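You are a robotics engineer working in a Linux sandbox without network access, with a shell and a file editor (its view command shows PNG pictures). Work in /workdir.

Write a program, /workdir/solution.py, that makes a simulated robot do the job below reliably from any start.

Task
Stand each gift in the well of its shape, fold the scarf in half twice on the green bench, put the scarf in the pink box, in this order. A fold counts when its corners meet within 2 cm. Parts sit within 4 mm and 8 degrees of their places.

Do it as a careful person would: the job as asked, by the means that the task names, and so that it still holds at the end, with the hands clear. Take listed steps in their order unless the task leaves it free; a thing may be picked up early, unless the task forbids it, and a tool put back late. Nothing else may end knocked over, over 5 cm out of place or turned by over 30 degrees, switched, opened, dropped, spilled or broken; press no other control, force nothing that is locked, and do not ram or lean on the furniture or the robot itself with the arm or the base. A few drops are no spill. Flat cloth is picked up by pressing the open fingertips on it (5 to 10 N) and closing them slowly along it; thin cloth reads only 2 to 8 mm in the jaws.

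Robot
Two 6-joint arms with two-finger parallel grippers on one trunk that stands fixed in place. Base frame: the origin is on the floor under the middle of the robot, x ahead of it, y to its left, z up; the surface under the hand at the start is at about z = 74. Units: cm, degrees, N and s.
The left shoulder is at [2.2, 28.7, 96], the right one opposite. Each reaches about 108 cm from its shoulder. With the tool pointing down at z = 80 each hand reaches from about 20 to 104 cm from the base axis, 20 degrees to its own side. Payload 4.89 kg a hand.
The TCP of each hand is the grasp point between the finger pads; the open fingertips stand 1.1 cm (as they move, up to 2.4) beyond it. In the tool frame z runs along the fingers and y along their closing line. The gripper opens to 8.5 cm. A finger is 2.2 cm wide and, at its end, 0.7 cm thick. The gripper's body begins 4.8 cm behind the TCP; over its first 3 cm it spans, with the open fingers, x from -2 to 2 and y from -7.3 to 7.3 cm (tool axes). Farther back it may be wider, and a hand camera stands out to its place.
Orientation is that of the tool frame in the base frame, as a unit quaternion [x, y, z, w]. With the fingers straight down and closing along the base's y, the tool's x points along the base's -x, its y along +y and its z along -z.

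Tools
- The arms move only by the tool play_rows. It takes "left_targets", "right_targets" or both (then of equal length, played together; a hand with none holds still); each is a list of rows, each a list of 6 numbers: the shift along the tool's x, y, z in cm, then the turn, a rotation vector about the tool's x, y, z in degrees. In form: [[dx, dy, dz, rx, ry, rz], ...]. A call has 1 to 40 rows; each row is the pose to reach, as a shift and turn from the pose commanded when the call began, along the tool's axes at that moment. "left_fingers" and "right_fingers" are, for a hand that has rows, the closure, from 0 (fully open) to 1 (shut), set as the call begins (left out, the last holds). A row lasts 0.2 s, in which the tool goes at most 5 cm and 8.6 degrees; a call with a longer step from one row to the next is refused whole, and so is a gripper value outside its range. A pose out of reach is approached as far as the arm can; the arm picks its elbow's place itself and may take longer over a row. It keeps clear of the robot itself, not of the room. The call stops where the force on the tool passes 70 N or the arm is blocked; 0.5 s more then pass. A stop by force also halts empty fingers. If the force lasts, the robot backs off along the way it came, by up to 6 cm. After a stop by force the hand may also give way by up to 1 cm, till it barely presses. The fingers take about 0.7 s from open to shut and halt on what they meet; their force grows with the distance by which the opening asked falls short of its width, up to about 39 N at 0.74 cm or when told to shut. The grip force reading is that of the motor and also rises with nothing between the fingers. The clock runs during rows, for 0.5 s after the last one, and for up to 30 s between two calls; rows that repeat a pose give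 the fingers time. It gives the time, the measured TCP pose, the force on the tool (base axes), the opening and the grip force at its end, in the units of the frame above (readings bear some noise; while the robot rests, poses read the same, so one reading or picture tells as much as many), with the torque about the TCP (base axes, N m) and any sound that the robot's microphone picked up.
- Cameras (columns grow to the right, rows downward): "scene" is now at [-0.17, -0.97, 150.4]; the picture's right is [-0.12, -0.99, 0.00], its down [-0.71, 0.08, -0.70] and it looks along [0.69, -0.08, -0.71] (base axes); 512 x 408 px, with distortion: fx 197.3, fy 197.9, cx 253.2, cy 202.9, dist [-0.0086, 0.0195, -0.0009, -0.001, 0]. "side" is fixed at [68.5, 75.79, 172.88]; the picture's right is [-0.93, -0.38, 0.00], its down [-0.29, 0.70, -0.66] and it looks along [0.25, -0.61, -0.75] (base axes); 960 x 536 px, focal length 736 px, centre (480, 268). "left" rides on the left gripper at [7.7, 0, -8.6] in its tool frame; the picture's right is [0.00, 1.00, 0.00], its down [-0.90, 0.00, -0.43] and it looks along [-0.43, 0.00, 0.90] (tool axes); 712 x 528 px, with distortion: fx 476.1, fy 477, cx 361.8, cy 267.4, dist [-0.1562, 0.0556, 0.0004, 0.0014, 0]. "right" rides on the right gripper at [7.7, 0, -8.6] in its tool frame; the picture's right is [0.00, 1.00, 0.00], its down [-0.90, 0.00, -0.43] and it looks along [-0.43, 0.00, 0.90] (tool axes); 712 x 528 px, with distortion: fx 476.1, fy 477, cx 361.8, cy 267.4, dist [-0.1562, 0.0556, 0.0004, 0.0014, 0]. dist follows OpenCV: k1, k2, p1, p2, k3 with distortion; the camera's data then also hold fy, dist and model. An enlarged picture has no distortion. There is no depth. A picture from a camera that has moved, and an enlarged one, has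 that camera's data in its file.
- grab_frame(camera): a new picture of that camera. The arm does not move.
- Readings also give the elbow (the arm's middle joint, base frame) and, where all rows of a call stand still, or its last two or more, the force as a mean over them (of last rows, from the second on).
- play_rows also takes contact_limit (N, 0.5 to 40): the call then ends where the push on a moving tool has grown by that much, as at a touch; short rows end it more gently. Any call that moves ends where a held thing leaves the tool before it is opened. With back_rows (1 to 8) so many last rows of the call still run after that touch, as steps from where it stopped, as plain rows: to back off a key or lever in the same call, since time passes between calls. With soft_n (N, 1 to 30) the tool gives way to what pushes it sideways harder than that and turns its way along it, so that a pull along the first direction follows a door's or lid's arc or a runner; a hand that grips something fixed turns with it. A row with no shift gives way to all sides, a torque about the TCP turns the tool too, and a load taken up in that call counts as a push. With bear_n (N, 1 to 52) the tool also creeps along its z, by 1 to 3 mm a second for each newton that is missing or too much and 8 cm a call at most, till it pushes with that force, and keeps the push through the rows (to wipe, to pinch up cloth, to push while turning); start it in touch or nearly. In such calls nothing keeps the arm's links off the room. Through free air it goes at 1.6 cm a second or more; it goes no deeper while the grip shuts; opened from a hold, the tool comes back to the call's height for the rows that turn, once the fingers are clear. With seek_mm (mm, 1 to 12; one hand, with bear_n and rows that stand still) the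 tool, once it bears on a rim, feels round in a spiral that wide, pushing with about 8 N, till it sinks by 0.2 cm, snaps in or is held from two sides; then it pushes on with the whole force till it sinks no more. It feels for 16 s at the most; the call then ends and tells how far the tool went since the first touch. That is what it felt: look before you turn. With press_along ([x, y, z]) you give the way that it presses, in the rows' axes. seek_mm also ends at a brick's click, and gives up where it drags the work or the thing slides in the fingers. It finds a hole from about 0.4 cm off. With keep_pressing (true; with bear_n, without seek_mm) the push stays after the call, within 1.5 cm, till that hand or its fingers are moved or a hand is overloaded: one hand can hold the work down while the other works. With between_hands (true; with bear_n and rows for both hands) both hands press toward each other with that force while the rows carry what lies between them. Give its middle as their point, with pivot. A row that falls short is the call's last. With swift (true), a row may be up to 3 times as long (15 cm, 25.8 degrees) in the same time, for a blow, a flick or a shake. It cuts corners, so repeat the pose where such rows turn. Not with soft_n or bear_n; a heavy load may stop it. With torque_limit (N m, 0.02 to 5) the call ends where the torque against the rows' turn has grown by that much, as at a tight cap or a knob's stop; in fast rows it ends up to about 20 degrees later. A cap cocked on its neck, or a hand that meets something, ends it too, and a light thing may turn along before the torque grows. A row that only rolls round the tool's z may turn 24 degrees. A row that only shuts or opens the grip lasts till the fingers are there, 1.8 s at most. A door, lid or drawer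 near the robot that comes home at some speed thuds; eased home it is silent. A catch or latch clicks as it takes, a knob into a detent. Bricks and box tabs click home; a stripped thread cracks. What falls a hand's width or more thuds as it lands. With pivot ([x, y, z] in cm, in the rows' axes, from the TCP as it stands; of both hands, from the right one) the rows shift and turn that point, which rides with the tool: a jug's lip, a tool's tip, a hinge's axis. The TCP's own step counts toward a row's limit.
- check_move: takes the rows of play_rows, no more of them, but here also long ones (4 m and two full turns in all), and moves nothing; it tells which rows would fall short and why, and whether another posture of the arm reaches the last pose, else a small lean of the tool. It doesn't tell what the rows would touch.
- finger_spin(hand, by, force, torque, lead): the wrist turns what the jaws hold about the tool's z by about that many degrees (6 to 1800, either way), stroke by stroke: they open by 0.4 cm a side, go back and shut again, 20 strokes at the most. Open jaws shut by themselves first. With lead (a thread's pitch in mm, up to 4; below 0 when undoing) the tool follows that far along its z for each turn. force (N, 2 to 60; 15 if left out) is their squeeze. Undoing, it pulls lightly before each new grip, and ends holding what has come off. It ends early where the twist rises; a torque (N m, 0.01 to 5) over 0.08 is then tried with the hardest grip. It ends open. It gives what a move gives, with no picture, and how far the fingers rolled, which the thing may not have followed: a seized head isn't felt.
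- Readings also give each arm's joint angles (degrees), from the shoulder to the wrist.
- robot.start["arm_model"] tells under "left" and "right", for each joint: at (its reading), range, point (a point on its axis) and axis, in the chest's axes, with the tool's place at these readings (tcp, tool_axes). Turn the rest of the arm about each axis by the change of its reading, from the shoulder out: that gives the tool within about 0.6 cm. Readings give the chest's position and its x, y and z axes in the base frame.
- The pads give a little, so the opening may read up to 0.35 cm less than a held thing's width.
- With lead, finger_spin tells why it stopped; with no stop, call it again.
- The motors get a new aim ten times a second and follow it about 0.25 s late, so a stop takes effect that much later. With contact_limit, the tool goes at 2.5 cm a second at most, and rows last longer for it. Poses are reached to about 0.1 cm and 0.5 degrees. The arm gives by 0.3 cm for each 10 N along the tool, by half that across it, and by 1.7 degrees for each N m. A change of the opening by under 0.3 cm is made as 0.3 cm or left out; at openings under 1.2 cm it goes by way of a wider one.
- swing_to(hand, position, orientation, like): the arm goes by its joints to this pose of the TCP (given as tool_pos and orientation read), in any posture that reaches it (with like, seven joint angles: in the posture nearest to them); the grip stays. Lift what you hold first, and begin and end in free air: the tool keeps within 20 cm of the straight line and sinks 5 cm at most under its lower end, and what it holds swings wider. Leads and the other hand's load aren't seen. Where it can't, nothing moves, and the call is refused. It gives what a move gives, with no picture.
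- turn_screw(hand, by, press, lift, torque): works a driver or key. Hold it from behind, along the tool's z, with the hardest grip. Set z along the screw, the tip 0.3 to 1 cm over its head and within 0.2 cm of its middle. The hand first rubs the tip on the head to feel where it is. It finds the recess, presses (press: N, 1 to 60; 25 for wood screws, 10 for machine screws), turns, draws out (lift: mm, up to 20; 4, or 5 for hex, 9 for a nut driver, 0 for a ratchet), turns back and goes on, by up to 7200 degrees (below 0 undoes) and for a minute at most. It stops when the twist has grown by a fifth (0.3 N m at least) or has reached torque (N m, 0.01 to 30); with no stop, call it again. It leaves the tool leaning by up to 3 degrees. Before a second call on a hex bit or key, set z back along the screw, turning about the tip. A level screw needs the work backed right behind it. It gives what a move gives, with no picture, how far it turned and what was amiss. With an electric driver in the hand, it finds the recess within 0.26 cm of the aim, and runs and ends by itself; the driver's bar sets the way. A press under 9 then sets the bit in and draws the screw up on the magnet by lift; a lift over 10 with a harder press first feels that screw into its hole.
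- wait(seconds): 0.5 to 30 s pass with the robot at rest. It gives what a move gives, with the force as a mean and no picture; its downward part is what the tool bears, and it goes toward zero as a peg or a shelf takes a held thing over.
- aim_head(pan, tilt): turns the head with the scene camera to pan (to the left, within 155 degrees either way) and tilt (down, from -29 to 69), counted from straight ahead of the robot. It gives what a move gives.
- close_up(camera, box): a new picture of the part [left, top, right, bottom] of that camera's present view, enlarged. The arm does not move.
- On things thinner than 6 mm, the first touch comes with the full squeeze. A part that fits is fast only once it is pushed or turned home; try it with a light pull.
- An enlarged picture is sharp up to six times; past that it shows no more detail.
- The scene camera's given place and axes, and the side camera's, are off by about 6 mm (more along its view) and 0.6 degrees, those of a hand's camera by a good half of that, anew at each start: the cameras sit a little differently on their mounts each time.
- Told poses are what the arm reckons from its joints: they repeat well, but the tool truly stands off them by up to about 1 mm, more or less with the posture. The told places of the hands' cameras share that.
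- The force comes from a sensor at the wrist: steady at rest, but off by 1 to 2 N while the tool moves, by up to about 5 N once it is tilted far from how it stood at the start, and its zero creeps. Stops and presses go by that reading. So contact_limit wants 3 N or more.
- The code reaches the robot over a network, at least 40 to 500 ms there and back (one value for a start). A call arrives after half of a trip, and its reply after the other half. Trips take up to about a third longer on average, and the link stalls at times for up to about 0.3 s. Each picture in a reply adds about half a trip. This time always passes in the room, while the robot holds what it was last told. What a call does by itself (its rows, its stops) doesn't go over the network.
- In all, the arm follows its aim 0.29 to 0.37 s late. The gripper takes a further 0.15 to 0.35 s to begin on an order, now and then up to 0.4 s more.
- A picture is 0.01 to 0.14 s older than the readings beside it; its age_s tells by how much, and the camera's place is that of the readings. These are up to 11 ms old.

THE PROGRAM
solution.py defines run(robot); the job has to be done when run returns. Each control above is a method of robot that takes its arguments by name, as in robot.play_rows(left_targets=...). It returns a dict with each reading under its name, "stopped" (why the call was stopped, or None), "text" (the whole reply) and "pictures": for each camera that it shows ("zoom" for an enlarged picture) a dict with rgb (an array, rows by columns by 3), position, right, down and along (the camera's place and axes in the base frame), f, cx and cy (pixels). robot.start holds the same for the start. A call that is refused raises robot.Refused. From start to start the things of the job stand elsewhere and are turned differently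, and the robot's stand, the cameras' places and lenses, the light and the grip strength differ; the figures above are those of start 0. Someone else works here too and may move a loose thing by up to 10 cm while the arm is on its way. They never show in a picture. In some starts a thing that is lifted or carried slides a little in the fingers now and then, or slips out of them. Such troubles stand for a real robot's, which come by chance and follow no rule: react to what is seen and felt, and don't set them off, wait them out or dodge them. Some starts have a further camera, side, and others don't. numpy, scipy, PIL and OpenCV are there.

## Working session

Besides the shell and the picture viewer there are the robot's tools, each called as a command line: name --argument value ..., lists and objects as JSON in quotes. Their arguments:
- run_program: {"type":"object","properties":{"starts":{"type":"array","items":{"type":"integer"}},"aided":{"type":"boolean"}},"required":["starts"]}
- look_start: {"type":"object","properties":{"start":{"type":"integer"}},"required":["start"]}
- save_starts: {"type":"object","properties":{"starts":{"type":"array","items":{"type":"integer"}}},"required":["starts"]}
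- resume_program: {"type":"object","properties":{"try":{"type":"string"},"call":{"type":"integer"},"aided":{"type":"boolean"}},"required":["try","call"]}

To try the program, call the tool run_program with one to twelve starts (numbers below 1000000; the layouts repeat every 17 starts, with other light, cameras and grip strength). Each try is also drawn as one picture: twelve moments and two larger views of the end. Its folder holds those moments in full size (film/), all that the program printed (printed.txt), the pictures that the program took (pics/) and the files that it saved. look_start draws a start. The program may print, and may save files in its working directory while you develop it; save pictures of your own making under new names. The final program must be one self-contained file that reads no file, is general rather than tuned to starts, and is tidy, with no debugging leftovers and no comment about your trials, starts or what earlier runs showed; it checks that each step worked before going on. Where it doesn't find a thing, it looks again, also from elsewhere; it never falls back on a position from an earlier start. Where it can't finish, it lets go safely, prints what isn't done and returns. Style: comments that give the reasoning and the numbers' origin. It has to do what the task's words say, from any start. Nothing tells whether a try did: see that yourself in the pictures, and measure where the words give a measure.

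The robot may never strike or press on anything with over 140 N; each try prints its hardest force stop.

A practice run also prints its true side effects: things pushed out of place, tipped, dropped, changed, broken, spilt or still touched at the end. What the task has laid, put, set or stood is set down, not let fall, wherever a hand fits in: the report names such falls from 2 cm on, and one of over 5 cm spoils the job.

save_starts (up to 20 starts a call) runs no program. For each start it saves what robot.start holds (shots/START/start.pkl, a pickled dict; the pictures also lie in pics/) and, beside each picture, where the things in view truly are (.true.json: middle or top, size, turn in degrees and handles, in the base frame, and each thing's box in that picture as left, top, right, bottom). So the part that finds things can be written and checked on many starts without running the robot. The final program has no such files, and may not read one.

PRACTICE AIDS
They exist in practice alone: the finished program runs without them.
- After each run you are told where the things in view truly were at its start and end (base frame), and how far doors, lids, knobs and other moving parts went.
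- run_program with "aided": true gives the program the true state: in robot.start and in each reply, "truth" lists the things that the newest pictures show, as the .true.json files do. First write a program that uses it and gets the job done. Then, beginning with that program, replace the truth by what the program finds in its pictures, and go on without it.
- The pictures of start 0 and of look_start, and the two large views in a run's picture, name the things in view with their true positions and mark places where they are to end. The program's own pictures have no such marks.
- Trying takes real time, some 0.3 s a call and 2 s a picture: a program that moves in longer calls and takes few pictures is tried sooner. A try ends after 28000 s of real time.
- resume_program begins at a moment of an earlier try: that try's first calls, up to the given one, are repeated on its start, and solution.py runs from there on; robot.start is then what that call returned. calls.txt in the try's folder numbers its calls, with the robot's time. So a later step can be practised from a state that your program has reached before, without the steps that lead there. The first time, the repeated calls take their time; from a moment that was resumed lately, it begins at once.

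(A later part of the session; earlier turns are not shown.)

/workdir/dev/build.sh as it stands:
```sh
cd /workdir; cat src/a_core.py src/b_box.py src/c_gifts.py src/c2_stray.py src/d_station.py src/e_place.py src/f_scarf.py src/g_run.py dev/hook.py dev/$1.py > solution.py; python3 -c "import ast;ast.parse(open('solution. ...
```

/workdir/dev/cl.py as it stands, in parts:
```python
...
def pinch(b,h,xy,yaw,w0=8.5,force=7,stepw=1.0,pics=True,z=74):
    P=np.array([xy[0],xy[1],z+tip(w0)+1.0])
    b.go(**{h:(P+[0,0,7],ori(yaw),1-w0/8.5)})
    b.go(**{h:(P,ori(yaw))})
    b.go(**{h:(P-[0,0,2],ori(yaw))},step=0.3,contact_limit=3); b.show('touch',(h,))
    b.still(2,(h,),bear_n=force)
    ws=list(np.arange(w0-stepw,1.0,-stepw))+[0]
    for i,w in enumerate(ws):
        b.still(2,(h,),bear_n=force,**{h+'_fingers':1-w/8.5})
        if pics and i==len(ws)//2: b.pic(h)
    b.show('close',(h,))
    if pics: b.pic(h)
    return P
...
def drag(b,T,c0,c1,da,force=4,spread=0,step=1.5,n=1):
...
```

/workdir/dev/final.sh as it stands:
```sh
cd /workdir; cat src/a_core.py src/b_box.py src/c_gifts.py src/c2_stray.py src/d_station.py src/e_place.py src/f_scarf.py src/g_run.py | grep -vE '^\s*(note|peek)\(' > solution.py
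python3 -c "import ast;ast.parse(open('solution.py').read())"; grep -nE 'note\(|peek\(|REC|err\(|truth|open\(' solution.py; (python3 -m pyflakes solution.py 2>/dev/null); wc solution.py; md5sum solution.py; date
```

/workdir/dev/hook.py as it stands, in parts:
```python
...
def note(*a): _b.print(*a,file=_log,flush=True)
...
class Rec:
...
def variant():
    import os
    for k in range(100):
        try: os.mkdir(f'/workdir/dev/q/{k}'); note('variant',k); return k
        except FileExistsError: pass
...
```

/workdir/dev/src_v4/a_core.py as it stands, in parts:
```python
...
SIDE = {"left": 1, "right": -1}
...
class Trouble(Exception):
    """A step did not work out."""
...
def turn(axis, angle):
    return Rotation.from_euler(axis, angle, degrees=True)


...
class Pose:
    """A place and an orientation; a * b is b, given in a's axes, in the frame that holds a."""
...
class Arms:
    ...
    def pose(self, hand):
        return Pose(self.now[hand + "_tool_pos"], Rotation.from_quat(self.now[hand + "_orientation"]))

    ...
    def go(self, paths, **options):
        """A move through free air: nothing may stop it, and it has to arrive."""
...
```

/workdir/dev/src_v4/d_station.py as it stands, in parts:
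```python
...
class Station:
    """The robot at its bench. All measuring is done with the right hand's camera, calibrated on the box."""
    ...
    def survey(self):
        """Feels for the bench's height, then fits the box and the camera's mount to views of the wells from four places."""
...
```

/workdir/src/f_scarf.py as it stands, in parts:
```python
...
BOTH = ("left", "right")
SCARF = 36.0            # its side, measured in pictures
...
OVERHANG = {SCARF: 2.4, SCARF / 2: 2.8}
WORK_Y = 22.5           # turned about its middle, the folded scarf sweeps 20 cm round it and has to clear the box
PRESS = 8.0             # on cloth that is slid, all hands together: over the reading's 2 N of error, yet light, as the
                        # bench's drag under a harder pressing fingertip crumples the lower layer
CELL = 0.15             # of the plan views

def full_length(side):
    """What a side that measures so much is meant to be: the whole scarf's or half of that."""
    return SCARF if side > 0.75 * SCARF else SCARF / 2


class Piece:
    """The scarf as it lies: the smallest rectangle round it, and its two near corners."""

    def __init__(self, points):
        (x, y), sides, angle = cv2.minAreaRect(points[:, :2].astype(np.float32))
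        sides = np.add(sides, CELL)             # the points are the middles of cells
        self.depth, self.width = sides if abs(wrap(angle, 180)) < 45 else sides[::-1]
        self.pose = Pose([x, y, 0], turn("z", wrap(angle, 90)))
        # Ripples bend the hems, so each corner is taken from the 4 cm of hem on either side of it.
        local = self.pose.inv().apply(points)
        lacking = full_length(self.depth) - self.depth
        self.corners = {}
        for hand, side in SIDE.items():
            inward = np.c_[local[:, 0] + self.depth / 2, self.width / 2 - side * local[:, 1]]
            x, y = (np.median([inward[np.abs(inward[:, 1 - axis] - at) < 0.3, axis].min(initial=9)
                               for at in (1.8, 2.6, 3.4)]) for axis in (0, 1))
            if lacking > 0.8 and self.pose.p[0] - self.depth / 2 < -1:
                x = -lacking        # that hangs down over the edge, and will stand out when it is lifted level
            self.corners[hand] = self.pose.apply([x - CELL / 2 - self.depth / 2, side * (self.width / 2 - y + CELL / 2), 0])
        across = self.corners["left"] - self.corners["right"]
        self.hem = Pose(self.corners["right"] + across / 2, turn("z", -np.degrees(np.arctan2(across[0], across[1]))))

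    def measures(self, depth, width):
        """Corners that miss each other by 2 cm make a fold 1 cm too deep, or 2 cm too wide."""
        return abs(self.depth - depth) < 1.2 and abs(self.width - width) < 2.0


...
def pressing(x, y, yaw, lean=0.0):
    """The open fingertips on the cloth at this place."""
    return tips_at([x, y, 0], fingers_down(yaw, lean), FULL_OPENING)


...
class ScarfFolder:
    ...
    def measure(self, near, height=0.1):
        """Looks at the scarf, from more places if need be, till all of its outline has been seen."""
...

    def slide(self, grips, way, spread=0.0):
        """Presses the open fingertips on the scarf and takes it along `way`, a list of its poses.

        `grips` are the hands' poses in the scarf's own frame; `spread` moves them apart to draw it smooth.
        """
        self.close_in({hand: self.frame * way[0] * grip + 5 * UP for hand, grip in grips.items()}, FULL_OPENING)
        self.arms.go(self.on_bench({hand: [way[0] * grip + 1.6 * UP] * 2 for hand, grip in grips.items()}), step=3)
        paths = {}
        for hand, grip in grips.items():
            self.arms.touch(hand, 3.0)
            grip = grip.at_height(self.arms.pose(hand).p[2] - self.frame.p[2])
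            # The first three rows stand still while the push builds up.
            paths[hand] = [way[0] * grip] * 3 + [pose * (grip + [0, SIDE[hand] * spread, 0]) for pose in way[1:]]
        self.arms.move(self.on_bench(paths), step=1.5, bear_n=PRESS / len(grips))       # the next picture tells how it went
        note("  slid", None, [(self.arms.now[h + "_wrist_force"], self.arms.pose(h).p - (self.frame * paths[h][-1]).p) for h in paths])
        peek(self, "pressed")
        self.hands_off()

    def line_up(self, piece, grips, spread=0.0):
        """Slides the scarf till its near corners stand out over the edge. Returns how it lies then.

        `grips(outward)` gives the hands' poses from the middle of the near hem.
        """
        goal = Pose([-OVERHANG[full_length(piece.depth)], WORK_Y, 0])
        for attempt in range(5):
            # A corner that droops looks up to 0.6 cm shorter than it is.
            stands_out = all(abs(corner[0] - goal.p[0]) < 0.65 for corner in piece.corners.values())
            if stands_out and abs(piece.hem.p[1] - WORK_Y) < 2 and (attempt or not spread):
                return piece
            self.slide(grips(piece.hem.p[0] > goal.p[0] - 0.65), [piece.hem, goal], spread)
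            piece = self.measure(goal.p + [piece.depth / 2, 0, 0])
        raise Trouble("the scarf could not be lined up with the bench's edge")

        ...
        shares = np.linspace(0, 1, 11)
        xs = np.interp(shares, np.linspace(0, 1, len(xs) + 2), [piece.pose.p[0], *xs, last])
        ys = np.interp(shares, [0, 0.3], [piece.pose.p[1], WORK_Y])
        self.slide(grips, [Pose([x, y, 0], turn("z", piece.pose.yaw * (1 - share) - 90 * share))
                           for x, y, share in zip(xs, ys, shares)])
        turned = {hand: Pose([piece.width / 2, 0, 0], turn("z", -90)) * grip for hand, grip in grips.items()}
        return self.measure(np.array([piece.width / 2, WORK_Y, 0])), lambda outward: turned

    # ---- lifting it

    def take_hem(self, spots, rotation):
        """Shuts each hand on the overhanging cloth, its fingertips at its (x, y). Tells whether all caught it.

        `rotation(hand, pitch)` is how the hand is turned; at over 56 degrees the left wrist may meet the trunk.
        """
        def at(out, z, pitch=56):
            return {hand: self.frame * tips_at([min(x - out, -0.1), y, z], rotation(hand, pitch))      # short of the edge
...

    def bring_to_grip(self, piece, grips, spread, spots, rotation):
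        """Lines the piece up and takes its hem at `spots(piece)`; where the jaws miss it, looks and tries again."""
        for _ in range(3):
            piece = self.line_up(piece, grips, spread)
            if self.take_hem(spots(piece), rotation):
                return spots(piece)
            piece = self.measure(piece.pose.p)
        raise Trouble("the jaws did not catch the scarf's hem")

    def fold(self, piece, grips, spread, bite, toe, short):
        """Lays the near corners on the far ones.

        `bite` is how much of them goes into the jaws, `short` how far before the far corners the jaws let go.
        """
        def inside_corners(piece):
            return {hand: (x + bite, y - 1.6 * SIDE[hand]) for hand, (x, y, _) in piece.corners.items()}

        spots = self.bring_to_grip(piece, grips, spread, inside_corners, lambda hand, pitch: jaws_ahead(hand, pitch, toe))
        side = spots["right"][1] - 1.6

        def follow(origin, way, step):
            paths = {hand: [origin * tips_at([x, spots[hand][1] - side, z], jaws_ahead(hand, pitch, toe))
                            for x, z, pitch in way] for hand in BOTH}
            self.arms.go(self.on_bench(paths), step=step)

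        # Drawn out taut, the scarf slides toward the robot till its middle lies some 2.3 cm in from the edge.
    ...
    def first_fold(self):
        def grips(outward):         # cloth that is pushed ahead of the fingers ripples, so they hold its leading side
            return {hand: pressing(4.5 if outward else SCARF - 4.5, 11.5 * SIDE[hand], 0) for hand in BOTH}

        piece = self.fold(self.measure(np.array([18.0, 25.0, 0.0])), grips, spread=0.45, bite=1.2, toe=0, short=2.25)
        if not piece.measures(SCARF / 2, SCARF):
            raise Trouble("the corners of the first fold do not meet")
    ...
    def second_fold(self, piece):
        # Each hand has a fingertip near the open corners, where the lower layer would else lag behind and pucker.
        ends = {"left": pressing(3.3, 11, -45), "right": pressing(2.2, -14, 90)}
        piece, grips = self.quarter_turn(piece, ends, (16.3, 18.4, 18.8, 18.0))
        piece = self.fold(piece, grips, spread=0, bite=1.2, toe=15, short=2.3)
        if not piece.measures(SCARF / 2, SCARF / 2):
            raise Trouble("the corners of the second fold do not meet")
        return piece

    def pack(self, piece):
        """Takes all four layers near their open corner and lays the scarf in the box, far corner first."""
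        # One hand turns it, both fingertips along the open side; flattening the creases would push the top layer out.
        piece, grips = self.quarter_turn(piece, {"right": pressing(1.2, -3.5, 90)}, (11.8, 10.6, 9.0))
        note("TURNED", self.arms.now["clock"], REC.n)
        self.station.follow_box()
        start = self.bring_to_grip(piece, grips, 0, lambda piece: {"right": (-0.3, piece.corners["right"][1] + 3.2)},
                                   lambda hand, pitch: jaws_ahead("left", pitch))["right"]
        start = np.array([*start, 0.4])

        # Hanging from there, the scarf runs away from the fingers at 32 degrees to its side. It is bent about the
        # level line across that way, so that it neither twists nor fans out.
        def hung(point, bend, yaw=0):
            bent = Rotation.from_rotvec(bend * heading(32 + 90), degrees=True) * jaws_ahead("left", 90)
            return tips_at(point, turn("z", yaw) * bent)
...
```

```bash
cd /workdir && python3 - <<'E'
p='src/f_scarf.py'; s=open(p).read()
def rep(a,b):
    global s
    assert s.count(a)==1,(a,s.count(a)); s=s.replace(a,b)
rep('''PRESS = 8.0             # on cloth that is slid, all hands together: over the reading's 2 N of error, yet light, as the
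                        # bench's drag under a harder pressing fingertip crumples the lower layer
''','')
rep('''class Piece:
''','''class Drag(NamedTuple):
    """How the scarf is slid: the hands' poses in its frame, for the ways out and in, and each hand's push."""
    outward: dict
    inward: dict
    force: float


class Piece:
''')
rep('''            if lacking > 0.8 and self.pose.p[0] - self.depth / 2 < -1:
                x = -lacking        # that hangs down over the edge, and will stand out when it is lifted level
''','''            if lacking > 1.8 and self.pose.p[0] - self.depth / 2 < -1:
                x = -lacking        # more than a ripple takes up: it hangs down over the edge
''')
rep('''def slide(self, grips, way, spread=0.0):''','''def slide(self, grips, force, way, spread=0.0):''')
rep('''bear_n=PRESS / len(grips))''','''bear_n=force)''')
a=s.index('    def line_up('); b=s.index('    # ---- lifting it')
s=s[:a]+'''    def line_up(self, piece, drag, least):
        """Slides the scarf till its near corners stand out over the edge, by `least` or more. Returns how it lies then."""
        goal = Pose([-OVERHANG[full_length(piece.depth)], WORK_Y, 0])
        for _ in range(5):
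            too_far = any(corner[0] < goal.p[0] - 0.7 for corner in piece.corners.values())
            too_short = any(corner[0] > -least for corner in piece.corners.values())
            if not (too_far or too_short) and abs(piece.hem.p[1] - WORK_Y) < 2:
                return piece
            # A ripple in the open scarf is drawn smooth on the way; cloth that is taut already would pucker.
            slack = SCARF - piece.width if full_length(piece.width) == SCARF else 0
            spread = slack / 2 + 0.15 if slack > 0.3 else 0
            self.slide(drag.inward if too_far else drag.outward, drag.force, [piece.hem, goal], spread)
            piece = self.measure(goal.p + [piece.depth / 2, 0, 0])
        raise Trouble("the scarf could not be lined up with the bench's edge")

    def quarter_turn(self, piece, grips, force, xs):
        """Turns the piece clockwise till its right side hangs over the edge; its middle passes through `xs` meanwhile.

        Returns how it lies then, and how to slide it on by the same places.
        """
        last = piece.width / 2 - OVERHANG[full_length(piece.width)] - 0.3       # the cloth ends 0.3 cm behind the fingers
        shares = np.linspace(0, 1, 11)
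        xs = np.interp(shares, np.linspace(0, 1, len(xs) + 2), [piece.pose.p[0], *xs, last])
        ys = np.interp(shares, [0, 0.3], [piece.pose.p[1], WORK_Y])
        self.slide(grips, force, [Pose([x, y, 0], turn("z", piece.pose.yaw * (1 - share) - 90 * share))
                                  for x, y, share in zip(xs, ys, shares)])
        turned = {hand: Pose([piece.width / 2, 0, 0], turn("z", -90)) * grip for hand, grip in grips.items()}
        return self.measure(np.array([piece.width / 2, WORK_Y, 0])), Drag(turned, turned, force)

'''+s[b:]
rep('''def bring_to_grip(self, piece, grips, spread, spots, rotation):''','''def bring_to_grip(self, piece, drag, least, spots, rotation):''')
rep('''self.line_up(piece, grips, spread)''','''self.line_up(piece, drag, least)''')
rep('''    def fold(self, piece, grips, spread, bite, toe, short):
        """Lays the near corners on the far ones.

        `bite` is how much of them goes into the jaws, `short` how far before the far corners the jaws let go.
        """
''','''    def fold(self, piece, drag, toe, short):
        """Lays the near corners on the far ones; `short` is how far before these the jaws let go."""
        bite = 1.2          # so much of the hem goes into the jaws

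''')
rep('''self.bring_to_grip(piece, grips, spread, inside_corners,''','''self.bring_to_grip(piece, drag, bite, inside_corners,''')
rep('''        def grips(outward):         # cloth that is pushed ahead of the fingers ripples, so they hold its leading side
            return {hand: pressing(4.5 if outward else SCARF - 4.5, 11.5 * SIDE[hand], 0) for hand in BOTH}

        piece = self.fold(self.measure(np.array([18.0, 25.0, 0.0])), grips, spread=0.45, bite=1.2, toe=0, short=2.25)
''','''        # Cloth that is pushed ahead of the fingers ripples, so they hold its leading side, as far as the arms reach.
        outward, inward = ({hand: pressing(x, 11.5 * SIDE[hand], 0) for hand in BOTH} for x in (4.5, 20))
        piece = self.fold(self.measure(np.array([18.0, 25.0, 0.0])), Drag(outward, inward, 8), toe=0, short=2.25)
''')
rep('''        # Each hand has a fingertip near the open corners, where the lower layer would else lag behind and pucker.
''','''        # Each hand has a fingertip near the open corners, where the lower layer would else lag behind and pucker.
        # They push with 4 N only: the bench's drag under a harder pressing fingertip crumples that layer too.
''')
rep('''        piece, grips = self.quarter_turn(piece, ends, (16.3, 18.4, 18.8, 18.0))
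        piece = self.fold(piece, grips, spread=0, bite=1.2, toe=15, short=2.3)
''','''        piece, drag = self.quarter_turn(piece, ends, 4, (16.3, 18.4, 18.8, 18.0))
        piece = self.fold(piece, drag, toe=15, short=2.3)
''')
rep('''piece, grips = self.quarter_turn(piece, {"right": pressing(1.2, -3.5, 90)}, (11.8, 10.6, 9.0))''','''piece, drag = self.quarter_turn(piece, {"right": pressing(1.2, -3.5, 90)}, 8, (11.8, 10.6, 9.0))''')
rep('''self.bring_to_grip(piece, grips, 0, lambda''','''self.bring_to_grip(piece, drag, 2.15, lambda''')
open(p,'w').write(s)
E
head -30 src/a_core.py; awk 'length>124' src/f_scarf.py | grep -v 'note('
cat > dev/g26.py <<'E'
def run(robot):
    R=Rec(robot); S=Station(R); R.job=S; S.survey(); k=variant()
    try:
        F=ScarfFolder(S)
        p=F.measure(np.array([18.0, 25.0, 0.0]))
        x=(-0.6,-5.5,-1.6)[k%3]; note('first goal',x)
        F.slide({hand: pressing(4.5 if x>-3 else 8, 11.5 * SIDE[hand], 0) for hand in BOTH},8,[p.hem,Pose([x,WORK_Y,0])],0.45)
        p=F.first_fold(); note('FOLD 1',R.n)
    except Trouble as e: note('TROUBLE',e,R.n); R.grab_frame(camera='scene')
E
rm -rf dev/q; mkdir dev/q
```

```text
"""Stands the seven gifts in their wells, folds the scarf in half twice and lays it in the pink box.

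The box is found by matching a drawing of it. Its wells then calibrate the right hand's camera, which measures all else.
Each gift is known by its outline and tint, and is looked at again before the grip, in the jaws and in its well; one that
has been moved or has fallen is found anew and stood up. The scarf is slid till a hem stands out over the bench's edge,
taken there by its two faces and laid over; its outline is measured after every step.

Lengths are in cm, angles in degrees and forces in N, in the robot's base frame unless a section says otherwise.
"""
import contextlib
import copy
import itertools

import cv2
import numpy as np
from scipy.optimize import least_squares
from scipy.spatial import cKDTree
from scipy.spatial.distance import cdist
from scipy.spatial.transform import Rotation
from scipy.stats import theilslopes

UP = np.array([0.0, 0.0, 1.0])
SIDE = {"left": 1, "right": -1}
FULL_OPENING = 8.5
CAMERA = np.array([7.7, 0.0, -8.6])     # in the tool's frame


class Trouble(Exception):
    """A step did not work out."""
```

```bash
cd /workdir && sed -i 's/^import itertools$/import itertools\nfrom typing import NamedTuple/' src/a_core.py && sh dev/build.sh g26
```

```text
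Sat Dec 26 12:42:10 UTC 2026
```

run_program --starts '[2042,2044,1773,3010,2047,4020,2053,3020,2054]' --aided true

```text
start 2042: the program ran to its end; ended at 137 s after 86 calls; force stops 0; side effects: none; picture: runs/087_start2042/film.png
truly, at the start (base frame, cm): ring box middle [65.0, -48.8, 75.5], turned -170.0 degrees; scent bottle middle [80.0, -67.4, 76.2], turned -59.0 degrees; pill box middle [66.0, -25.0, 75.2], turned -168.0 degrees; lipstick case middle [61.2, -33.4, 77.2], turned 146.0 degrees; scarf ring middle [66.1, -18.8, 75.2], turned -141.0 degrees; brooch box middle [64.8, -70.1, 75.4], turned -99.0 degrees; locket box middle [67.5, -59.5, 75.3], turned 179.0 degrees; scarf middle [82.0, 6.3, 74.1], its own corners [[61.7, 21.1, 74.0], [66.6, -13.7, 74.0], [102.3, -8.7, 74.0], [97.3, 26.4, 74.0]], 100% lying open; green bench top [92.7, -32.5, 74.0], turned -90.0 degrees; pink box top [84.0, -32.5, 74.4], turned -90.0 degrees
truly, at the end (base frame, cm): ring box middle [65.0, -48.8, 75.5], turned -170.0 degrees; scent bottle middle [80.0, -67.4, 76.2], turned -59.0 degrees; pill box middle [66.0, -25.0, 75.2], turned -168.0 degrees; lipstick case middle [61.2, -33.4, 77.2], turned 146.0 degrees; scarf ring middle [60.1, -22.0, 75.2], turned -134.0 degrees; brooch box middle [64.8, -70.1, 75.4], turned -99.0 degrees; locket box middle [67.5, -59.5, 75.3], turned 179.0 degrees; scarf middle [68.8, 2.5, 74.1], its own corners [[77.2, 20.4, 74.1], [77.4, -15.3, 74.1], [77.5, -15.5, 74.0], [77.5, 20.5, 74.0]], 51% lying open; green bench top [92.7, -32.5, 74.0], turned -90.0 degrees; pink box top [84.0, -32.5, 74.4], turned -90.0 degrees; folded teal t-shirt middle [78.6, 48.0, 79.2], turned -91.0 degrees; folded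 teal t-shirt middle [79.3, 47.4, 77.1], turned -89.0 degrees; folded teal t-shirt middle [79.2, 47.7, 75.0], turned -89.0 degrees

start 2044: the program ran to its end; ended at 160 s after 82 calls; force stops 0; side effects: none; picture: runs/087_start2044/film.png
truly, at the start (base frame, cm): ring box middle [65.6, -23.2, 75.5], turned 67.0 degrees; scent bottle middle [67.1, -36.7, 76.2], turned 130.0 degrees; pill box middle [64.3, -13.7, 75.2], turned -26.0 degrees; lipstick case middle [60.9, -54.0, 77.2], turned 68.0 degrees; scarf ring middle [67.7, -56.6, 75.2], turned -68.0 degrees; brooch box middle [62.6, -47.4, 75.4], turned 69.0 degrees; locket box middle [66.2, -30.0, 75.3], turned -21.0 degrees; scarf middle [84.4, 13.3, 74.1], its own corners [[65.1, 29.4, 74.0], [67.8, -5.7, 74.0], [103.7, -3.0, 74.0], [101.0, 32.4, 74.0]], 100% lying open; green bench top [92.8, -22.5, 74.0], turned -90.0 degrees; pink box top [84.0, -22.5, 74.4], turned -90.0 degrees; pink box middle [84.0, -28.5, 75.5], turned -90.0 degrees
truly, at the end (base frame, cm): ring box middle [65.6, -23.2, 75.5], turned 67.0 degrees; scent bottle middle [67.1, -36.7, 76.2], turned 130.0 degrees; pill box middle [64.3, -13.7, 75.2], turned -26.0 degrees; lipstick case middle [60.9, -54.0, 77.2], turned 68.0 degrees; scarf ring middle [67.7, -56.6, 75.2], turned -68.0 degrees; brooch box middle [62.6, -47.4, 75.4], turned 69.0 degrees; locket box middle [66.2, -30.0, 75.3], turned -21.0 degrees; scarf middle [68.9, 12.4, 74.1], its own corners [[77.2, 30.3, 74.1], [77.5, -5.5, 74.1], [77.7, -5.6, 74.0], [77.2, 30.4, 74.0]], 52% lying open; green bench top [92.8, -22.5, 74.0], turned -90.0 degrees; pink box top [84.0, -22.5, 74.4], turned -90.0 degrees; folded teal t-shirt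 middle [78.6, 58.0, 79.2], turned -91.0 degrees; folded teal t-shirt middle [79.3, 57.4, 77.1], turned -89.0 degrees; folded teal t-shirt middle [79.2, 57.7, 75.0], turned -89.0 degrees

start 1773: the program ran to its end; ended at 131 s after 74 calls; force stops 0; side effects: none; picture: runs/087_start1773/film.png
truly, at the start (base frame, cm): ring box middle [66.8, -6.8, 75.5], turned -90.0 degrees; scent bottle middle [64.0, 1.1, 76.2], turned 151.0 degrees; pill box middle [63.1, -13.2, 75.2], turned -101.0 degrees; lipstick case middle [73.5, -41.6, 77.2], turned -36.0 degrees; scarf ring middle [59.8, -5.3, 75.2], turned 21.0 degrees; brooch box middle [63.8, -32.4, 75.4], turned 65.0 degrees; locket box middle [66.8, -24.5, 75.3], turned -112.0 degrees; scarf middle [77.8, 24.3, 74.1], its own corners [[57.8, 39.4, 74.0], [62.1, 4.5, 74.0], [97.8, 8.9, 74.0], [93.5, 44.1, 74.0]], 100% lying open; green bench top [92.7, -12.5, 74.0], turned -90.0 degrees; pink box top [84.0, -12.5, 74.4], turned -90.0 degrees; pink box middle [84.0, -18.5, 75.5], turned -90.0 degrees
truly, at the end (base frame, cm): ring box middle [66.8, -6.8, 75.5], turned -90.0 degrees; scent bottle middle [64.0, 1.1, 76.2], turned 151.0 degrees; pill box middle [63.1, -13.2, 75.2], turned -101.0 degrees; lipstick case middle [73.5, -41.6, 77.2], turned -36.0 degrees; scarf ring middle [59.8, -5.3, 75.2], turned 21.0 degrees; brooch box middle [63.8, -32.4, 75.4], turned 65.0 degrees; locket box middle [66.8, -24.5, 75.3], turned -112.0 degrees; scarf middle [68.9, 22.4, 74.1], its own corners [[77.2, 40.3, 74.1], [77.5, 4.6, 74.1], [77.7, 4.4, 74.0], [77.6, 40.4, 74.0]], 52% lying open; green bench top [92.7, -12.5, 74.0], turned -90.0 degrees; pink box top [84.0, -12.5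, 74.4], turned -90.0 degrees; folded teal t-shirt middle [78.6, 67.9, 79.2], turned -91.0 degrees; folded teal t-shirt middle [79.4, 67.3, 77.1], turned -89.0 degrees

start 3010: the program ran to its end; ended at 117 s after 74 calls; force stops 0; side effects: none; picture: runs/087_start3010/film.png
truly, at the start (base frame, cm): ring box middle [62.0, -3.7, 75.5], turned 144.0 degrees; scent bottle middle [60.1, -14.9, 76.2], turned -123.0 degrees; pill box middle [65.7, -15.8, 75.2], turned 114.0 degrees; lipstick case middle [64.2, -24.0, 77.2], turned 21.0 degrees; scarf ring middle [66.7, -38.5, 75.2], turned -24.0 degrees; brooch box middle [78.7, -48.4, 75.4], turned -71.0 degrees; locket box middle [63.7, -32.2, 75.3], turned -20.0 degrees; scarf middle [78.0, 26.6, 74.1], its own corners [[57.7, 41.4, 74.0], [62.6, 6.6, 74.0], [98.3, 11.5, 74.0], [93.3, 46.6, 74.0]], 100% lying open; green bench top [92.7, -12.5, 74.0], turned -90.0 degrees; pink box top [84.0, -12.5, 74.4], turned -90.0 degrees; pink box middle [84.0, -18.5, 75.5], turned -90.0 degrees
truly, at the end (base frame, cm): ring box middle [62.0, -3.7, 75.5], turned 144.0 degrees; scent bottle middle [60.1, -14.9, 76.2], turned -123.0 degrees; pill box middle [65.7, -15.8, 75.2], turned 114.0 degrees; lipstick case middle [64.2, -24.0, 77.2], turned 21.0 degrees; scarf ring middle [66.7, -38.5, 75.2], turned -24.0 degrees; brooch box middle [78.7, -48.4, 75.4], turned -71.0 degrees; locket box middle [63.7, -32.2, 75.3], turned -20.0 degrees; scarf middle [69.0, 22.3, 74.1], its own corners [[77.6, 40.0, 74.1], [77.4, 4.2, 74.1], [77.8, 4.4, 74.0], [77.5, 40.4, 74.0]], 52% lying open; green bench top [92.7, -12.5, 74.0], turned -90.0 degrees; pink box top [84.0, -12.5, 74.4], turned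 -90.0 degrees; folded teal t-shirt middle [78.6, 67.9, 79.2], turned -91.0 degrees; folded teal t-shirt middle [79.4, 67.3, 77.1], turned -89.0 degrees

start 2047: the program ran to its end; ended at 150 s after 92 calls; force stops 0; side effects: none; picture: runs/087_start2047/film.png
truly, at the start (base frame, cm): ring box middle [60.8, -14.6, 75.5], turned -74.0 degrees; scent bottle middle [64.6, -46.4, 76.2], turned 46.0 degrees; pill box middle [64.0, -3.5, 75.2], turned 1.0 degrees; lipstick case middle [75.7, -52.6, 77.2], turned -64.0 degrees; scarf ring middle [66.5, -15.7, 75.2], turned 20.0 degrees; brooch box middle [81.5, -49.6, 75.4], turned -109.0 degrees; locket box middle [59.4, -30.5, 75.3], turned 130.0 degrees; scarf middle [85.1, 19.9, 74.1], its own corners [[66.5, 36.8, 74.0], [67.7, 1.6, 74.0], [103.7, 2.8, 74.0], [102.4, 38.3, 74.0]], 100% lying open; green bench top [92.8, -17.5, 74.0], turned -90.0 degrees; pink box top [84.0, -17.5, 74.4], turned -90.0 degrees
truly, at the end (base frame, cm): ring box middle [60.8, -14.6, 75.5], turned -74.0 degrees; scent bottle middle [64.6, -46.4, 76.2], turned 46.0 degrees; pill box middle [64.0, -3.5, 75.2], turned 1.0 degrees; lipstick case middle [75.7, -52.6, 77.2], turned -64.0 degrees; scarf ring middle [66.5, -15.7, 75.2], turned 20.0 degrees; brooch box middle [81.5, -49.6, 75.4], turned -109.0 degrees; locket box middle [59.4, -30.5, 75.3], turned 130.0 degrees; scarf middle [68.8, 17.3, 74.1], its own corners [[77.4, 35.2, 74.1], [77.2, -0.6, 74.1], [77.6, -0.7, 74.0], [77.6, 35.3, 74.0]], 52% lying open; green bench top [92.8, -17.5, 74.0], turned -90.0 degrees; pink box top [84.0, -17.5, 74.4], turned -90.0 degrees; folded teal t-shirt middle [78.6, 63.0, 79.2], turned -91.0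 degrees; folded teal t-shirt middle [79.3, 62.4, 77.1], turned -89.0 degrees; folded teal t-shirt middle [79.2, 62.7, 75.0], turned -89.0 degrees

start 4020: the program ran to its end; ended at 146 s after 86 calls; force stops 0; side effects: none; picture: runs/087_start4020/film.png
truly, at the start (base frame, cm): ring box middle [60.8, -26.5, 75.5], turned -117.0 degrees; scent bottle middle [66.5, -27.3, 76.2], turned -60.0 degrees; pill box middle [68.7, -19.9, 75.2], turned -176.0 degrees; lipstick case middle [66.9, -61.2, 77.2], turned 118.0 degrees; scarf ring middle [68.2, -46.7, 75.2], turned -15.0 degrees; brooch box middle [61.6, -49.8, 75.4], turned 92.0 degrees; locket box middle [63.2, -39.5, 75.3], turned -157.0 degrees; scarf middle [84.9, 6.7, 74.1], its own corners [[64.2, 20.9, 74.0], [70.1, -13.7, 74.0], [105.6, -7.8, 74.0], [99.7, 27.2, 74.0]], 100% lying open; green bench top [92.8, -32.5, 74.0], turned -90.0 degrees; pink box top [84.0, -32.5, 74.4], turned -90.0 degrees; pink box middle [84.0, -38.5, 75.5], turned -90.0 degrees
truly, at the end (base frame, cm): ring box middle [60.8, -26.5, 75.5], turned -117.0 degrees; scent bottle middle [66.5, -27.3, 76.2], turned -60.0 degrees; pill box middle [68.7, -19.9, 75.2], turned -176.0 degrees; lipstick case middle [66.9, -61.2, 77.2], turned 118.0 degrees; scarf ring middle [68.2, -46.7, 75.2], turned -15.0 degrees; brooch box middle [61.6, -49.8, 75.4], turned 92.0 degrees; locket box middle [63.2, -39.5, 75.3], turned -157.0 degrees; scarf middle [68.9, 2.4, 74.1], its own corners [[77.3, 20.4, 74.1], [77.5, -15.4, 74.1], [77.7, -15.5, 74.0], [77.6, 20.5, 74.0]], 53% lying open; green bench top [92.8, -32.5, 74.0], turned -90.0 degrees; pink box top [84.0, -32.5, 74.4], turned -90.0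 degrees; folded teal t-shirt middle [78.6, 48.0, 79.2], turned -91.0 degrees; folded teal t-shirt middle [79.3, 47.4, 77.1], turned -89.0 degrees; folded teal t-shirt middle [79.2, 47.7, 75.0], turned -89.0 degrees

start 2053: the program ran to its end; ended at 143 s after 88 calls; force stops 0; side effects: none; picture: runs/087_start2053/film.png
truly, at the start (base frame, cm): ring box middle [67.2, -45.0, 75.5], turned -27.0 degrees; scent bottle middle [73.4, -59.9, 76.2], turned -32.0 degrees; pill box middle [65.5, -15.7, 75.2], turned 32.0 degrees; lipstick case middle [60.2, -32.7, 77.2], turned -7.0 degrees; scarf ring middle [62.7, -39.3, 75.2], turned -160.0 degrees; brooch box middle [62.3, -26.0, 75.4], turned 172.0 degrees; locket box middle [63.4, -52.0, 75.3], turned 47.0 degrees; scarf middle [86.5, 9.7, 74.1], its own corners [[67.0, 25.5, 74.0], [70.1, -9.5, 74.0], [106.0, -6.4, 74.0], [102.8, 29.0, 74.0]], 100% lying open; green bench top [92.8, -27.5, 74.0], turned -90.0 degrees; pink box top [84.0, -27.5, 74.4], turned -90.0 degrees
truly, at the end (base frame, cm): ring box middle [67.2, -45.0, 75.5], turned -27.0 degrees; scent bottle middle [73.4, -59.9, 76.2], turned -32.0 degrees; pill box middle [65.5, -15.7, 75.2], turned 32.0 degrees; lipstick case middle [60.2, -32.7, 77.2], turned -7.0 degrees; scarf ring middle [62.7, -39.3, 75.2], turned -160.0 degrees; brooch box middle [62.3, -26.0, 75.4], turned 172.0 degrees; locket box middle [63.4, -52.0, 75.3], turned 47.0 degrees; scarf middle [68.8, 7.4, 74.2], its own corners [[77.3, 25.3, 74.3], [77.3, -10.5, 74.1], [77.3, -10.6, 74.0], [77.1, 25.4, 74.0]], 51% lying open; green bench top [92.8, -27.5, 74.0], turned -90.0 degrees; pink box top [84.0, -27.5, 74.4], turned -90.0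 degrees; folded teal t-shirt middle [78.6, 53.0, 79.2], turned -91.0 degrees; folded teal t-shirt middle [79.3, 52.4, 77.1], turned -89.0 degrees; folded teal t-shirt middle [79.2, 52.7, 75.0], turned -89.0 degrees

start 3020: the program ran to its end; ended at 140 s after 89 calls; force stops 0; side effects: none; picture: runs/087_start3020/film.png
truly, at the start (base frame, cm): ring box middle [68.0, -0.1, 75.5], turned 142.0 degrees; scent bottle middle [61.1, -19.2, 76.2], turned -167.0 degrees; pill box middle [61.9, 0.2, 75.2], turned 5.0 degrees; lipstick case middle [65.5, -32.1, 77.2], turned 15.0 degrees; scarf ring middle [63.2, -12.4, 75.2], turned 40.0 degrees; brooch box middle [63.7, -26.6, 75.4], turned 39.0 degrees; locket box middle [69.8, -51.5, 75.3], turned -26.0 degrees; scarf middle [80.5, 26.1, 74.1], its own corners [[61.0, 41.8, 74.0], [64.2, 6.8, 74.0], [100.0, 10.1, 74.0], [96.8, 45.4, 74.0]], 100% lying open; green bench top [92.7, -12.5, 74.0], turned -90.0 degrees; pink box top [84.0, -12.5, 74.4], turned -90.0 degrees; pink box middle [84.0, -18.5, 75.5], turned -90.0 degrees
truly, at the end (base frame, cm): ring box middle [68.0, -0.1, 75.5], turned 142.0 degrees; scent bottle middle [61.1, -19.2, 76.2], turned -167.0 degrees; pill box middle [61.9, 0.2, 75.2], turned 5.0 degrees; lipstick case middle [65.5, -32.1, 77.2], turned 15.0 degrees; scarf ring middle [63.2, -12.4, 75.2], turned 40.0 degrees; brooch box middle [63.7, -26.6, 75.4], turned 39.0 degrees; locket box middle [69.8, -51.5, 75.3], turned -26.0 degrees; scarf middle [68.8, 22.4, 74.2], its own corners [[77.4, 40.0, 74.1], [77.1, 4.6, 74.4], [77.7, 4.7, 74.0], [77.0, 40.7, 74.0]], 51% lying open; green bench top [92.7, -12.5, 74.0], turned -90.0 degrees;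 pink box top [84.0, -12.5, 74.4], turned -90.0 degrees; folded teal t-shirt middle [78.6, 67.9, 79.2], turned -91.0 degrees; folded teal t-shirt middle [79.4, 67.3, 77.1], turned -89.0 degrees

start 2054: the program ran to its end; ended at 178 s after 97 calls; force stops 0; side effects: none; picture: runs/087_start2054/film.png
truly, at the start (base frame, cm): ring box middle [60.8, -12.2, 75.5], turned 25.0 degrees; scent bottle middle [82.4, -55.9, 76.2], turned 169.0 degrees; pill box middle [66.6, -23.3, 75.2], turned 75.0 degrees; lipstick case middle [75.0, -59.7, 77.2], turned 165.0 degrees; scarf ring middle [59.7, -25.1, 75.2], turned 175.0 degrees; brooch box middle [63.1, -54.7, 75.4], turned 46.0 degrees; locket box middle [63.0, -40.5, 75.3], turned 49.0 degrees; scarf middle [87.9, 9.3, 74.1], its own corners [[70.7, 27.6, 74.0], [69.1, -7.5, 74.0], [105.0, -9.3, 74.0], [106.7, 26.2, 74.0]], 100% lying open; green bench top [92.8, -27.5, 74.0], turned -90.0 degrees; pink box top [84.0, -27.5, 74.4], turned -90.0 degrees; pink box middle [84.0, -33.5, 75.5], turned -90.0 degrees; folded teal t-shirt middle [78.6, 53.0, 79.2], turned -91.0 degrees; folded teal t-shirt middle [79.3, 52.4, 77.1], turned -89.0 degrees; folded teal t-shirt middle [79.2, 52.7, 75.0], turned -89.0 degrees
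truly, at the end (base frame, cm): ring box middle [60.7, -12.4, 75.5], turned 29.0 degrees; scent bottle middle [82.4, -55.9, 76.2], turned 169.0 degrees; pill box middle [66.6, -23.3, 75.2], turned 75.0 degrees; lipstick case middle [75.0, -59.7, 77.2], turned 165.0 degrees; scarf ring middle [59.7, -25.1, 75.2], turned 175.0 degrees; brooch box middle [63.1, -54.7, 75.4], turned 46.0 degrees; locket box middle [63.0, -40.5, 75.3], turned 49.0 degrees; scarf middle [69.0, 6.5, 74.3], its own corners [[78.4, 23.9, 74.1], [76.4, -11.7, 75.4], [77.1, -11.5, 74.0], [77.5, 24.5, 74.0]], 51% lying open; green bench top [92.8, -27.5, 74.0], turned -90.0 degrees; pink box top [84.0, -27.5, 74.4], turned -90.0 degrees; folded teal t-shirt middle [78.6, 53.0, 79.2], turned -91.0 degrees; folded teal t-shirt middle [79.3, 52.4, 77.1], turned -89.0 degrees; folded teal t-shirt middle [79.2, 52.7, 75.0], turned -89.0 degrees
```

```bash
cd /workdir && for d in runs/087_*; do echo == $d; grep -E "first goal|piece|  true|gripped|TROUBLE|MOVED" $d/log.txt | tail -n +3 | sed -e 's/ d \[.*\] top/ top/' -e 's/views.*//' | cut -c1-130; done
```

```text
== runs/087_start1773
first goal -1.6
  piece [16.27 22.45] 0.0 36.0 35.85 near [-1.72 40.22] [-1.72  4.53] 
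     true [[-1.7, 40.3, -0.3], [-1.7, 4.5, -0.2], [34.3, 4.5, 0.0], [34.2, 40.5, 0.0]] top 0.8
     gripped [[-1.5, 40.2, 1.1], [-1.5, 4.6, 1.0], [34.2, 4.4, 0.0], [34.2, 40.4, 0.0]] top 1.1
  piece [11.18 22.52] 0.0 18.0 36.3 near [ 2.33 40.53] [2.33 4.38] 
     true [[19.7, 40.4, 0.1], [20.0, 4.7, 0.1], [20.2, 4.5, 0.0], [20.1, 40.5, 0.0]] top 0.8
== runs/087_start2042
first goal -0.6
   MOVED scarf ring [66.1, -18.8, 75.2] [60.1, -22.0, 75.2] 0 call 35 pic 8
  piece [17.4  22.52] 0.0 35.85 36.0 near [-0.52 40.38] [-0.52  4.68] 
     true [[-0.7, 40.5, 0.0], [-0.7, 4.7, 0.0], [35.3, 4.6, 0.0], [35.3, 40.6, 0.0]] top 0.7
  piece [15.6  22.45] 0.0 35.85 35.85 near [-2.32 40.22] [-2.18  4.53] 
     true [[-2.5, 40.4, -0.7], [-2.5, 4.6, -0.7], [33.4, 4.6, 0.0], [33.4, 40.6, 0.0]] top 0.5
     gripped [[-2.4, 40.3, 1.3], [-2.3, 4.7, 1.2], [33.4, 4.6, 0.0], [33.3, 40.6, 0.0]] top 1.3
  piece [11.02 22.52] 0.0 18.0 36.3 near [ 2.03 40.67] [2.18 4.53] 
     true [[19.6, 40.5, 0.1], [19.8, 4.8, 0.1], [19.9, 4.6, 0.0], [19.9, 40.6, 0.0]] top 0.8
== runs/087_start2044
first goal -5.5
  piece [14.55 22.53] 0.0 31.95 36.0 near [-5.55 40.53] [-5.55  4.53] 
     true [[-1.7, 40.5, -4.8], [-1.8, 4.6, -4.6], [30.5, 4.7, 0.0], [30.4, 40.7, 0.0]] top 0.4
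  piece [15.22 22.3 ] 0.0 35.4 36.15 near [-2.47 40.22] [-2.18  4.53] 
     true [[-2.4, 40.3, -0.5], [-2.3, 4.7, -0.7], [32.2, 4.5, 0.0], [33.0, 40.0, 0.0]] top 1.9
     gripped [[-2.3, 40.3, 1.1], [-2.2, 4.8, 1.2], [32.2, 4.5, 0.0], [33.0, 40.1, 0.0]] top 1.9
  piece [10.99 22.39] 0.7 17.97 36.17 near [ 2.14 40.35] [2.35 4.2 ] 
     true [[19.6, 40.4, 0.1], [19.9, 4.6, 0.1], [20.1, 4.5, 0.0], [19.6, 40.5, 0.0]] top 1.0
== runs/087_start2047
first goal -0.6
  piece [17.33 22.6 ] 0.0 36.0 35.85 near [-0.67 40.38] [-0.52  4.68] 
     true [[-0.8, 40.7, 0.1], [-0.6, 4.9, 0.1], [35.3, 4.9, 0.1], [35.2, 40.9, 0.1]] top 0.7
  piece [15.67 22.45] 0.0 36.0 35.85 near [-2.32 40.38] [-2.18  4.68] 
     true [[-2.3, 40.7, -0.2], [-2.4, 4.9, -0.5], [33.4, 4.6, 0.1], [33.6, 40.6, 0.1]] top 0.6
     gripped [[-2.3, 40.7, 1.1], [-2.2, 5.1, 1.2], [33.4, 4.7, 0.1], [33.5, 40.7, 0.1]] top 1.2
  piece [11.02 22.37] 0.0 18.0 36.3 near [ 2.18 40.53] [2.18 4.23] 
     true [[19.8, 40.5, 0.2], [19.6, 4.7, 0.2], [20.0, 4.6, 0.1], [20.0, 40.6, 0.1]] top 0.9
== runs/087_start2053
first goal -5.5
  piece [14.47 22.6 ] 0.0 31.8 35.85 near [-5.7  40.53] [-5.7   4.68] 
     true [[-1.8, 40.5, -4.9], [-1.7, 4.6, -4.8], [30.4, 4.7, 0.0], [30.3, 40.7, 0.0]] top 0.4
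  piece [15.04 22.58] 0.3 34.58 36.75 near [-2.19 40.37] [-2.17  4.66] 
     true [[-2.3, 40.4, -0.4], [-2.3, 4.6, -0.7], [31.7, 4.6, 0.0], [32.1, 40.1, 0.0]] top 2.1
     gripped [[-2.2, 40.4, 1.2], [-2.2, 4.7, 1.2], [31.7, 4.6, 0.0], [32.1, 40.2, 0.0]] top 2.1
  piece [11.02 22.52] 0.0 17.7 36.3 near [ 2.62 40.67] [2.48 4.53] 
     true [[19.7, 40.4, 0.3], [19.7, 4.6, 0.1], [19.7, 4.5, 0.0], [19.5, 40.5, 0.0]] top 1.4
== runs/087_start2054
first goal -1.6
  piece [16.42 22.45] 0.0 36.0 35.85 near [-1.57 40.38] [-1.12  4.82] 
     true [[-1.7, 40.2, -0.2], [-1.2, 4.4, -0.0], [34.3, 4.4, 0.0], [34.3, 40.3, 0.0]] top 0.8
  piece [15.42 22.18] -0.6 35.92 36.02 near [-2.3  40.25] [-1.9   4.69] 
     true [[-2.4, 40.1, -0.7], [-1.9, 4.3, -0.9], [33.1, 3.9, 0.0], [33.5, 39.9, 0.0]] top 0.5
     gripped [[-2.3, 40.1, 1.1], [-2.0, 4.5, 1.3], [32.9, 3.8, 0.0], [33.5, 39.8, 0.0]] top 1.3
  piece [11.54 21.72] -2.2 17.9 37.03 near [ 3.42 40.02] [3.92 3.52] 
     true [[20.8, 38.9, 0.1], [18.8, 3.3, 1.5], [19.5, 3.5, 0.0], [19.9, 39.5, 0.0]] top 3.3
== runs/087_start3010
first goal -1.6
  piece [16.35 22.53] 0.0 36.15 36.0 near [-1.72 40.22] [-1.57  4.68] 
     true [[-1.8, 40.2, -0.3], [-1.6, 4.4, -0.2], [34.4, 4.6, 0.0], [34.1, 40.6, 0.0]] top 0.7
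     gripped [[-1.6, 40.1, 1.2], [-1.5, 4.5, 1.2], [34.3, 4.5, 0.0], [34.1, 40.5, 0.0]] top 1.2
  piece [11.21 22.55] -0.3 18.13 36.75 near [ 2.78 40.69] [2.31 4.39] 
     true [[20.0, 40.1, 0.1], [19.8, 4.3, 0.1], [20.2, 4.5, 0.0], [19.9, 40.5, 0.0]] top 1.2
== runs/087_start3020
first goal -5.5
  piece [14.02 22.46] 0.6 32.6 35.92 near [-5.95 40.16] [-5.56  4.46] 
     true [[-1.6, 40.1, -5.0], [-1.7, 4.5, -4.8], [30.4, 4.6, 0.0], [30.0, 40.6, 0.0]] top 0.5
  piece [15.43 22.22] -0.6 35.56 36.17 near [-2.15 40.4 ] [-2.5   4.85] 
     true [[-2.2, 40.3, -0.4], [-2.5, 4.8, -0.8], [31.8, 4.0, 0.0], [33.4, 39.8, 0.0]] top 2.2
     gripped [[-2.0, 40.3, 1.0], [-2.4, 4.9, 1.1], [31.8, 4.0, 0.0], [33.4, 39.8, 0.0]] top 2.1
  piece [11.1  22.67] 0.0 17.85 36.6 near [ 2.78 40.83] [2.33 4.53] 
     true [[19.8, 40.1, 0.1], [19.5, 4.7, 0.4], [20.1, 4.8, 0.0], [19.4, 40.8, 0.0]] top 1.5
== runs/087_start4020
first goal -0.6
  piece [17.4 22.6] 0.0 36.15 35.85 near [-0.67 40.38] [-0.52  4.68] 
     true [[-0.7, 40.5, -0.0], [-0.6, 4.7, -0.0], [35.3, 4.7, -0.0], [35.3, 40.7, -0.0]] top 0.7
  piece [15.6  22.37] 0.0 35.85 36.0 near [-2.32 40.38] [-2.32  4.53] 
     true [[-2.3, 40.5, -0.4], [-2.5, 4.6, -0.5], [33.5, 4.4, -0.0], [33.6, 40.4, -0.0]] top 0.5
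     gripped [[-2.2, 40.4, 1.2], [-2.3, 4.7, 1.2], [33.5, 4.4, -0.0], [33.5, 40.4, -0.0]] top 1.2
  piece [11.06 22.44] 0.4 18.02 36.31 near [ 2.15 40.51] [2.34 4.35] 
     true [[19.6, 40.5, 0.1], [19.8, 4.7, 0.1], [20.0, 4.6, -0.0], [19.9, 40.6, -0.0]] top 0.8
```

```bash
cd /workdir && sh dev/final.sh && awk 'length>124' solution.py | wc -l && cp solution.py dev/final_v3.py && sed -n '/steps 2 and 3/,$p' solution.py | sed -n 1,75p
```

```text
 1438  9788 78187 solution.py
aba241a363a2385ba6634ee6ad862749  solution.py
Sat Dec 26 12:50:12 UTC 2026
0
# ---------------------------------------------------------------- steps 2 and 3: the scarf
# A pinch from above gathers the cloth and crumples its corners. So the hem to be lifted is first slid out over the
# bench's front edge, where the jaws can take it flat, by its two faces.
# Poses are in the bench's frame: its origin is on that edge, x leads in over the bench, y to the left.

BOTH = ("left", "right")
SCARF = 36.0            # its side, measured in pictures
# So much of it stands out over the edge, by the length that lies across the edge. One layer droops by 0.7 cm then, and
# hangs down from 4 cm on. Four layers are stiffer, and need more in the jaws to keep together.
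OVERHANG = {SCARF: 2.4, SCARF / 2: 2.8}
WORK_Y = 22.5           # turned about its middle, the folded scarf sweeps 20 cm round it and has to clear the box
CELL = 0.15             # of the plan views


def full_length(side):
    """What a side that measures so much is meant to be: the whole scarf's or half of that."""
    return SCARF if side > 0.75 * SCARF else SCARF / 2


class Drag(NamedTuple):
    """How the scarf is slid: the hands' poses in its frame, for the ways out and in, and each hand's push."""
    outward: dict
    inward: dict
    force: float


class Piece:
    """The scarf as it lies: the smallest rectangle round it, and its two near corners."""

    def __init__(self, points):
        (x, y), sides, angle = cv2.minAreaRect(points[:, :2].astype(np.float32))
        sides = np.add(sides, CELL)             # the points are the middles of cells
        self.depth, self.width = sides if abs(wrap(angle, 180)) < 45 else sides[::-1]
        self.pose = Pose([x, y, 0], turn("z", wrap(angle, 90)))
        # Ripples bend the hems, so each corner is taken from the 4 cm of hem on either side of it.
        local = self.pose.inv().apply(points)
        lacking = full_length(self.depth) - self.depth
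        self.corners = {}
        for hand, side in SIDE.items():
            inward = np.c_[local[:, 0] + self.depth / 2, self.width / 2 - side * local[:, 1]]
            x, y = (np.median([inward[np.abs(inward[:, 1 - axis] - at) < 0.3, axis].min(initial=9)
                               for at in (1.8, 2.6, 3.4)]) for axis in (0, 1))
            if lacking > 1.8 and self.pose.p[0] - self.depth / 2 < -1:
                x = -lacking        # more than a ripple takes up: it hangs down over the edge
            self.corners[hand] = self.pose.apply([x - CELL / 2 - self.depth / 2, side * (self.width / 2 - y + CELL / 2), 0])
        across = self.corners["left"] - self.corners["right"]
        self.hem = Pose(self.corners["right"] + across / 2, turn("z", -np.degrees(np.arctan2(across[0], across[1]))))

    def measures(self, depth, width):
        """Corners that miss each other by 2 cm make a fold 1 cm too deep, or 2 cm too wide."""
        return abs(self.depth - depth) < 1.2 and abs(self.width - width) < 2.0


def jaws_ahead(hand, pitch, toe=0.0):
    """One finger over the other, pitched up from straight down; the camera is outside, the tips toed in."""
    return turn("y", -pitch) * turn("x", -SIDE[hand] * toe) * fingers_down(-90 * SIDE[hand])


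def pressing(x, y, yaw, lean=0.0):
    """The open fingertips on the cloth at this place."""
    return tips_at([x, y, 0], fingers_down(yaw, lean), FULL_OPENING)


def largest_patch(mask):
    count, labels, stats, _ = cv2.connectedComponentsWithStats(mask.astype(np.uint8))
    return labels == 1 + stats[1:, cv2.CC_STAT_AREA].argmax() if count > 1 else np.zeros(mask.shape, bool)


def border(grid, inside, shown):
    """The straight line on which `inside` begins, going down the grid's rows: a point and a direction, or None."""
    rows, columns = inside.argmax(0), np.arange(inside.shape[1])
    clear = (rows > 0) & shown[rows - 1, columns]
    if clear.sum() > len(columns) / 2:
        slope, first = theilslopes(rows[clear] - 0.5, columns[clear], method="joint")[:2]
        down, across = grid[1, 0] - grid[0, 0], grid[0, 1] - grid[0, 0]
```

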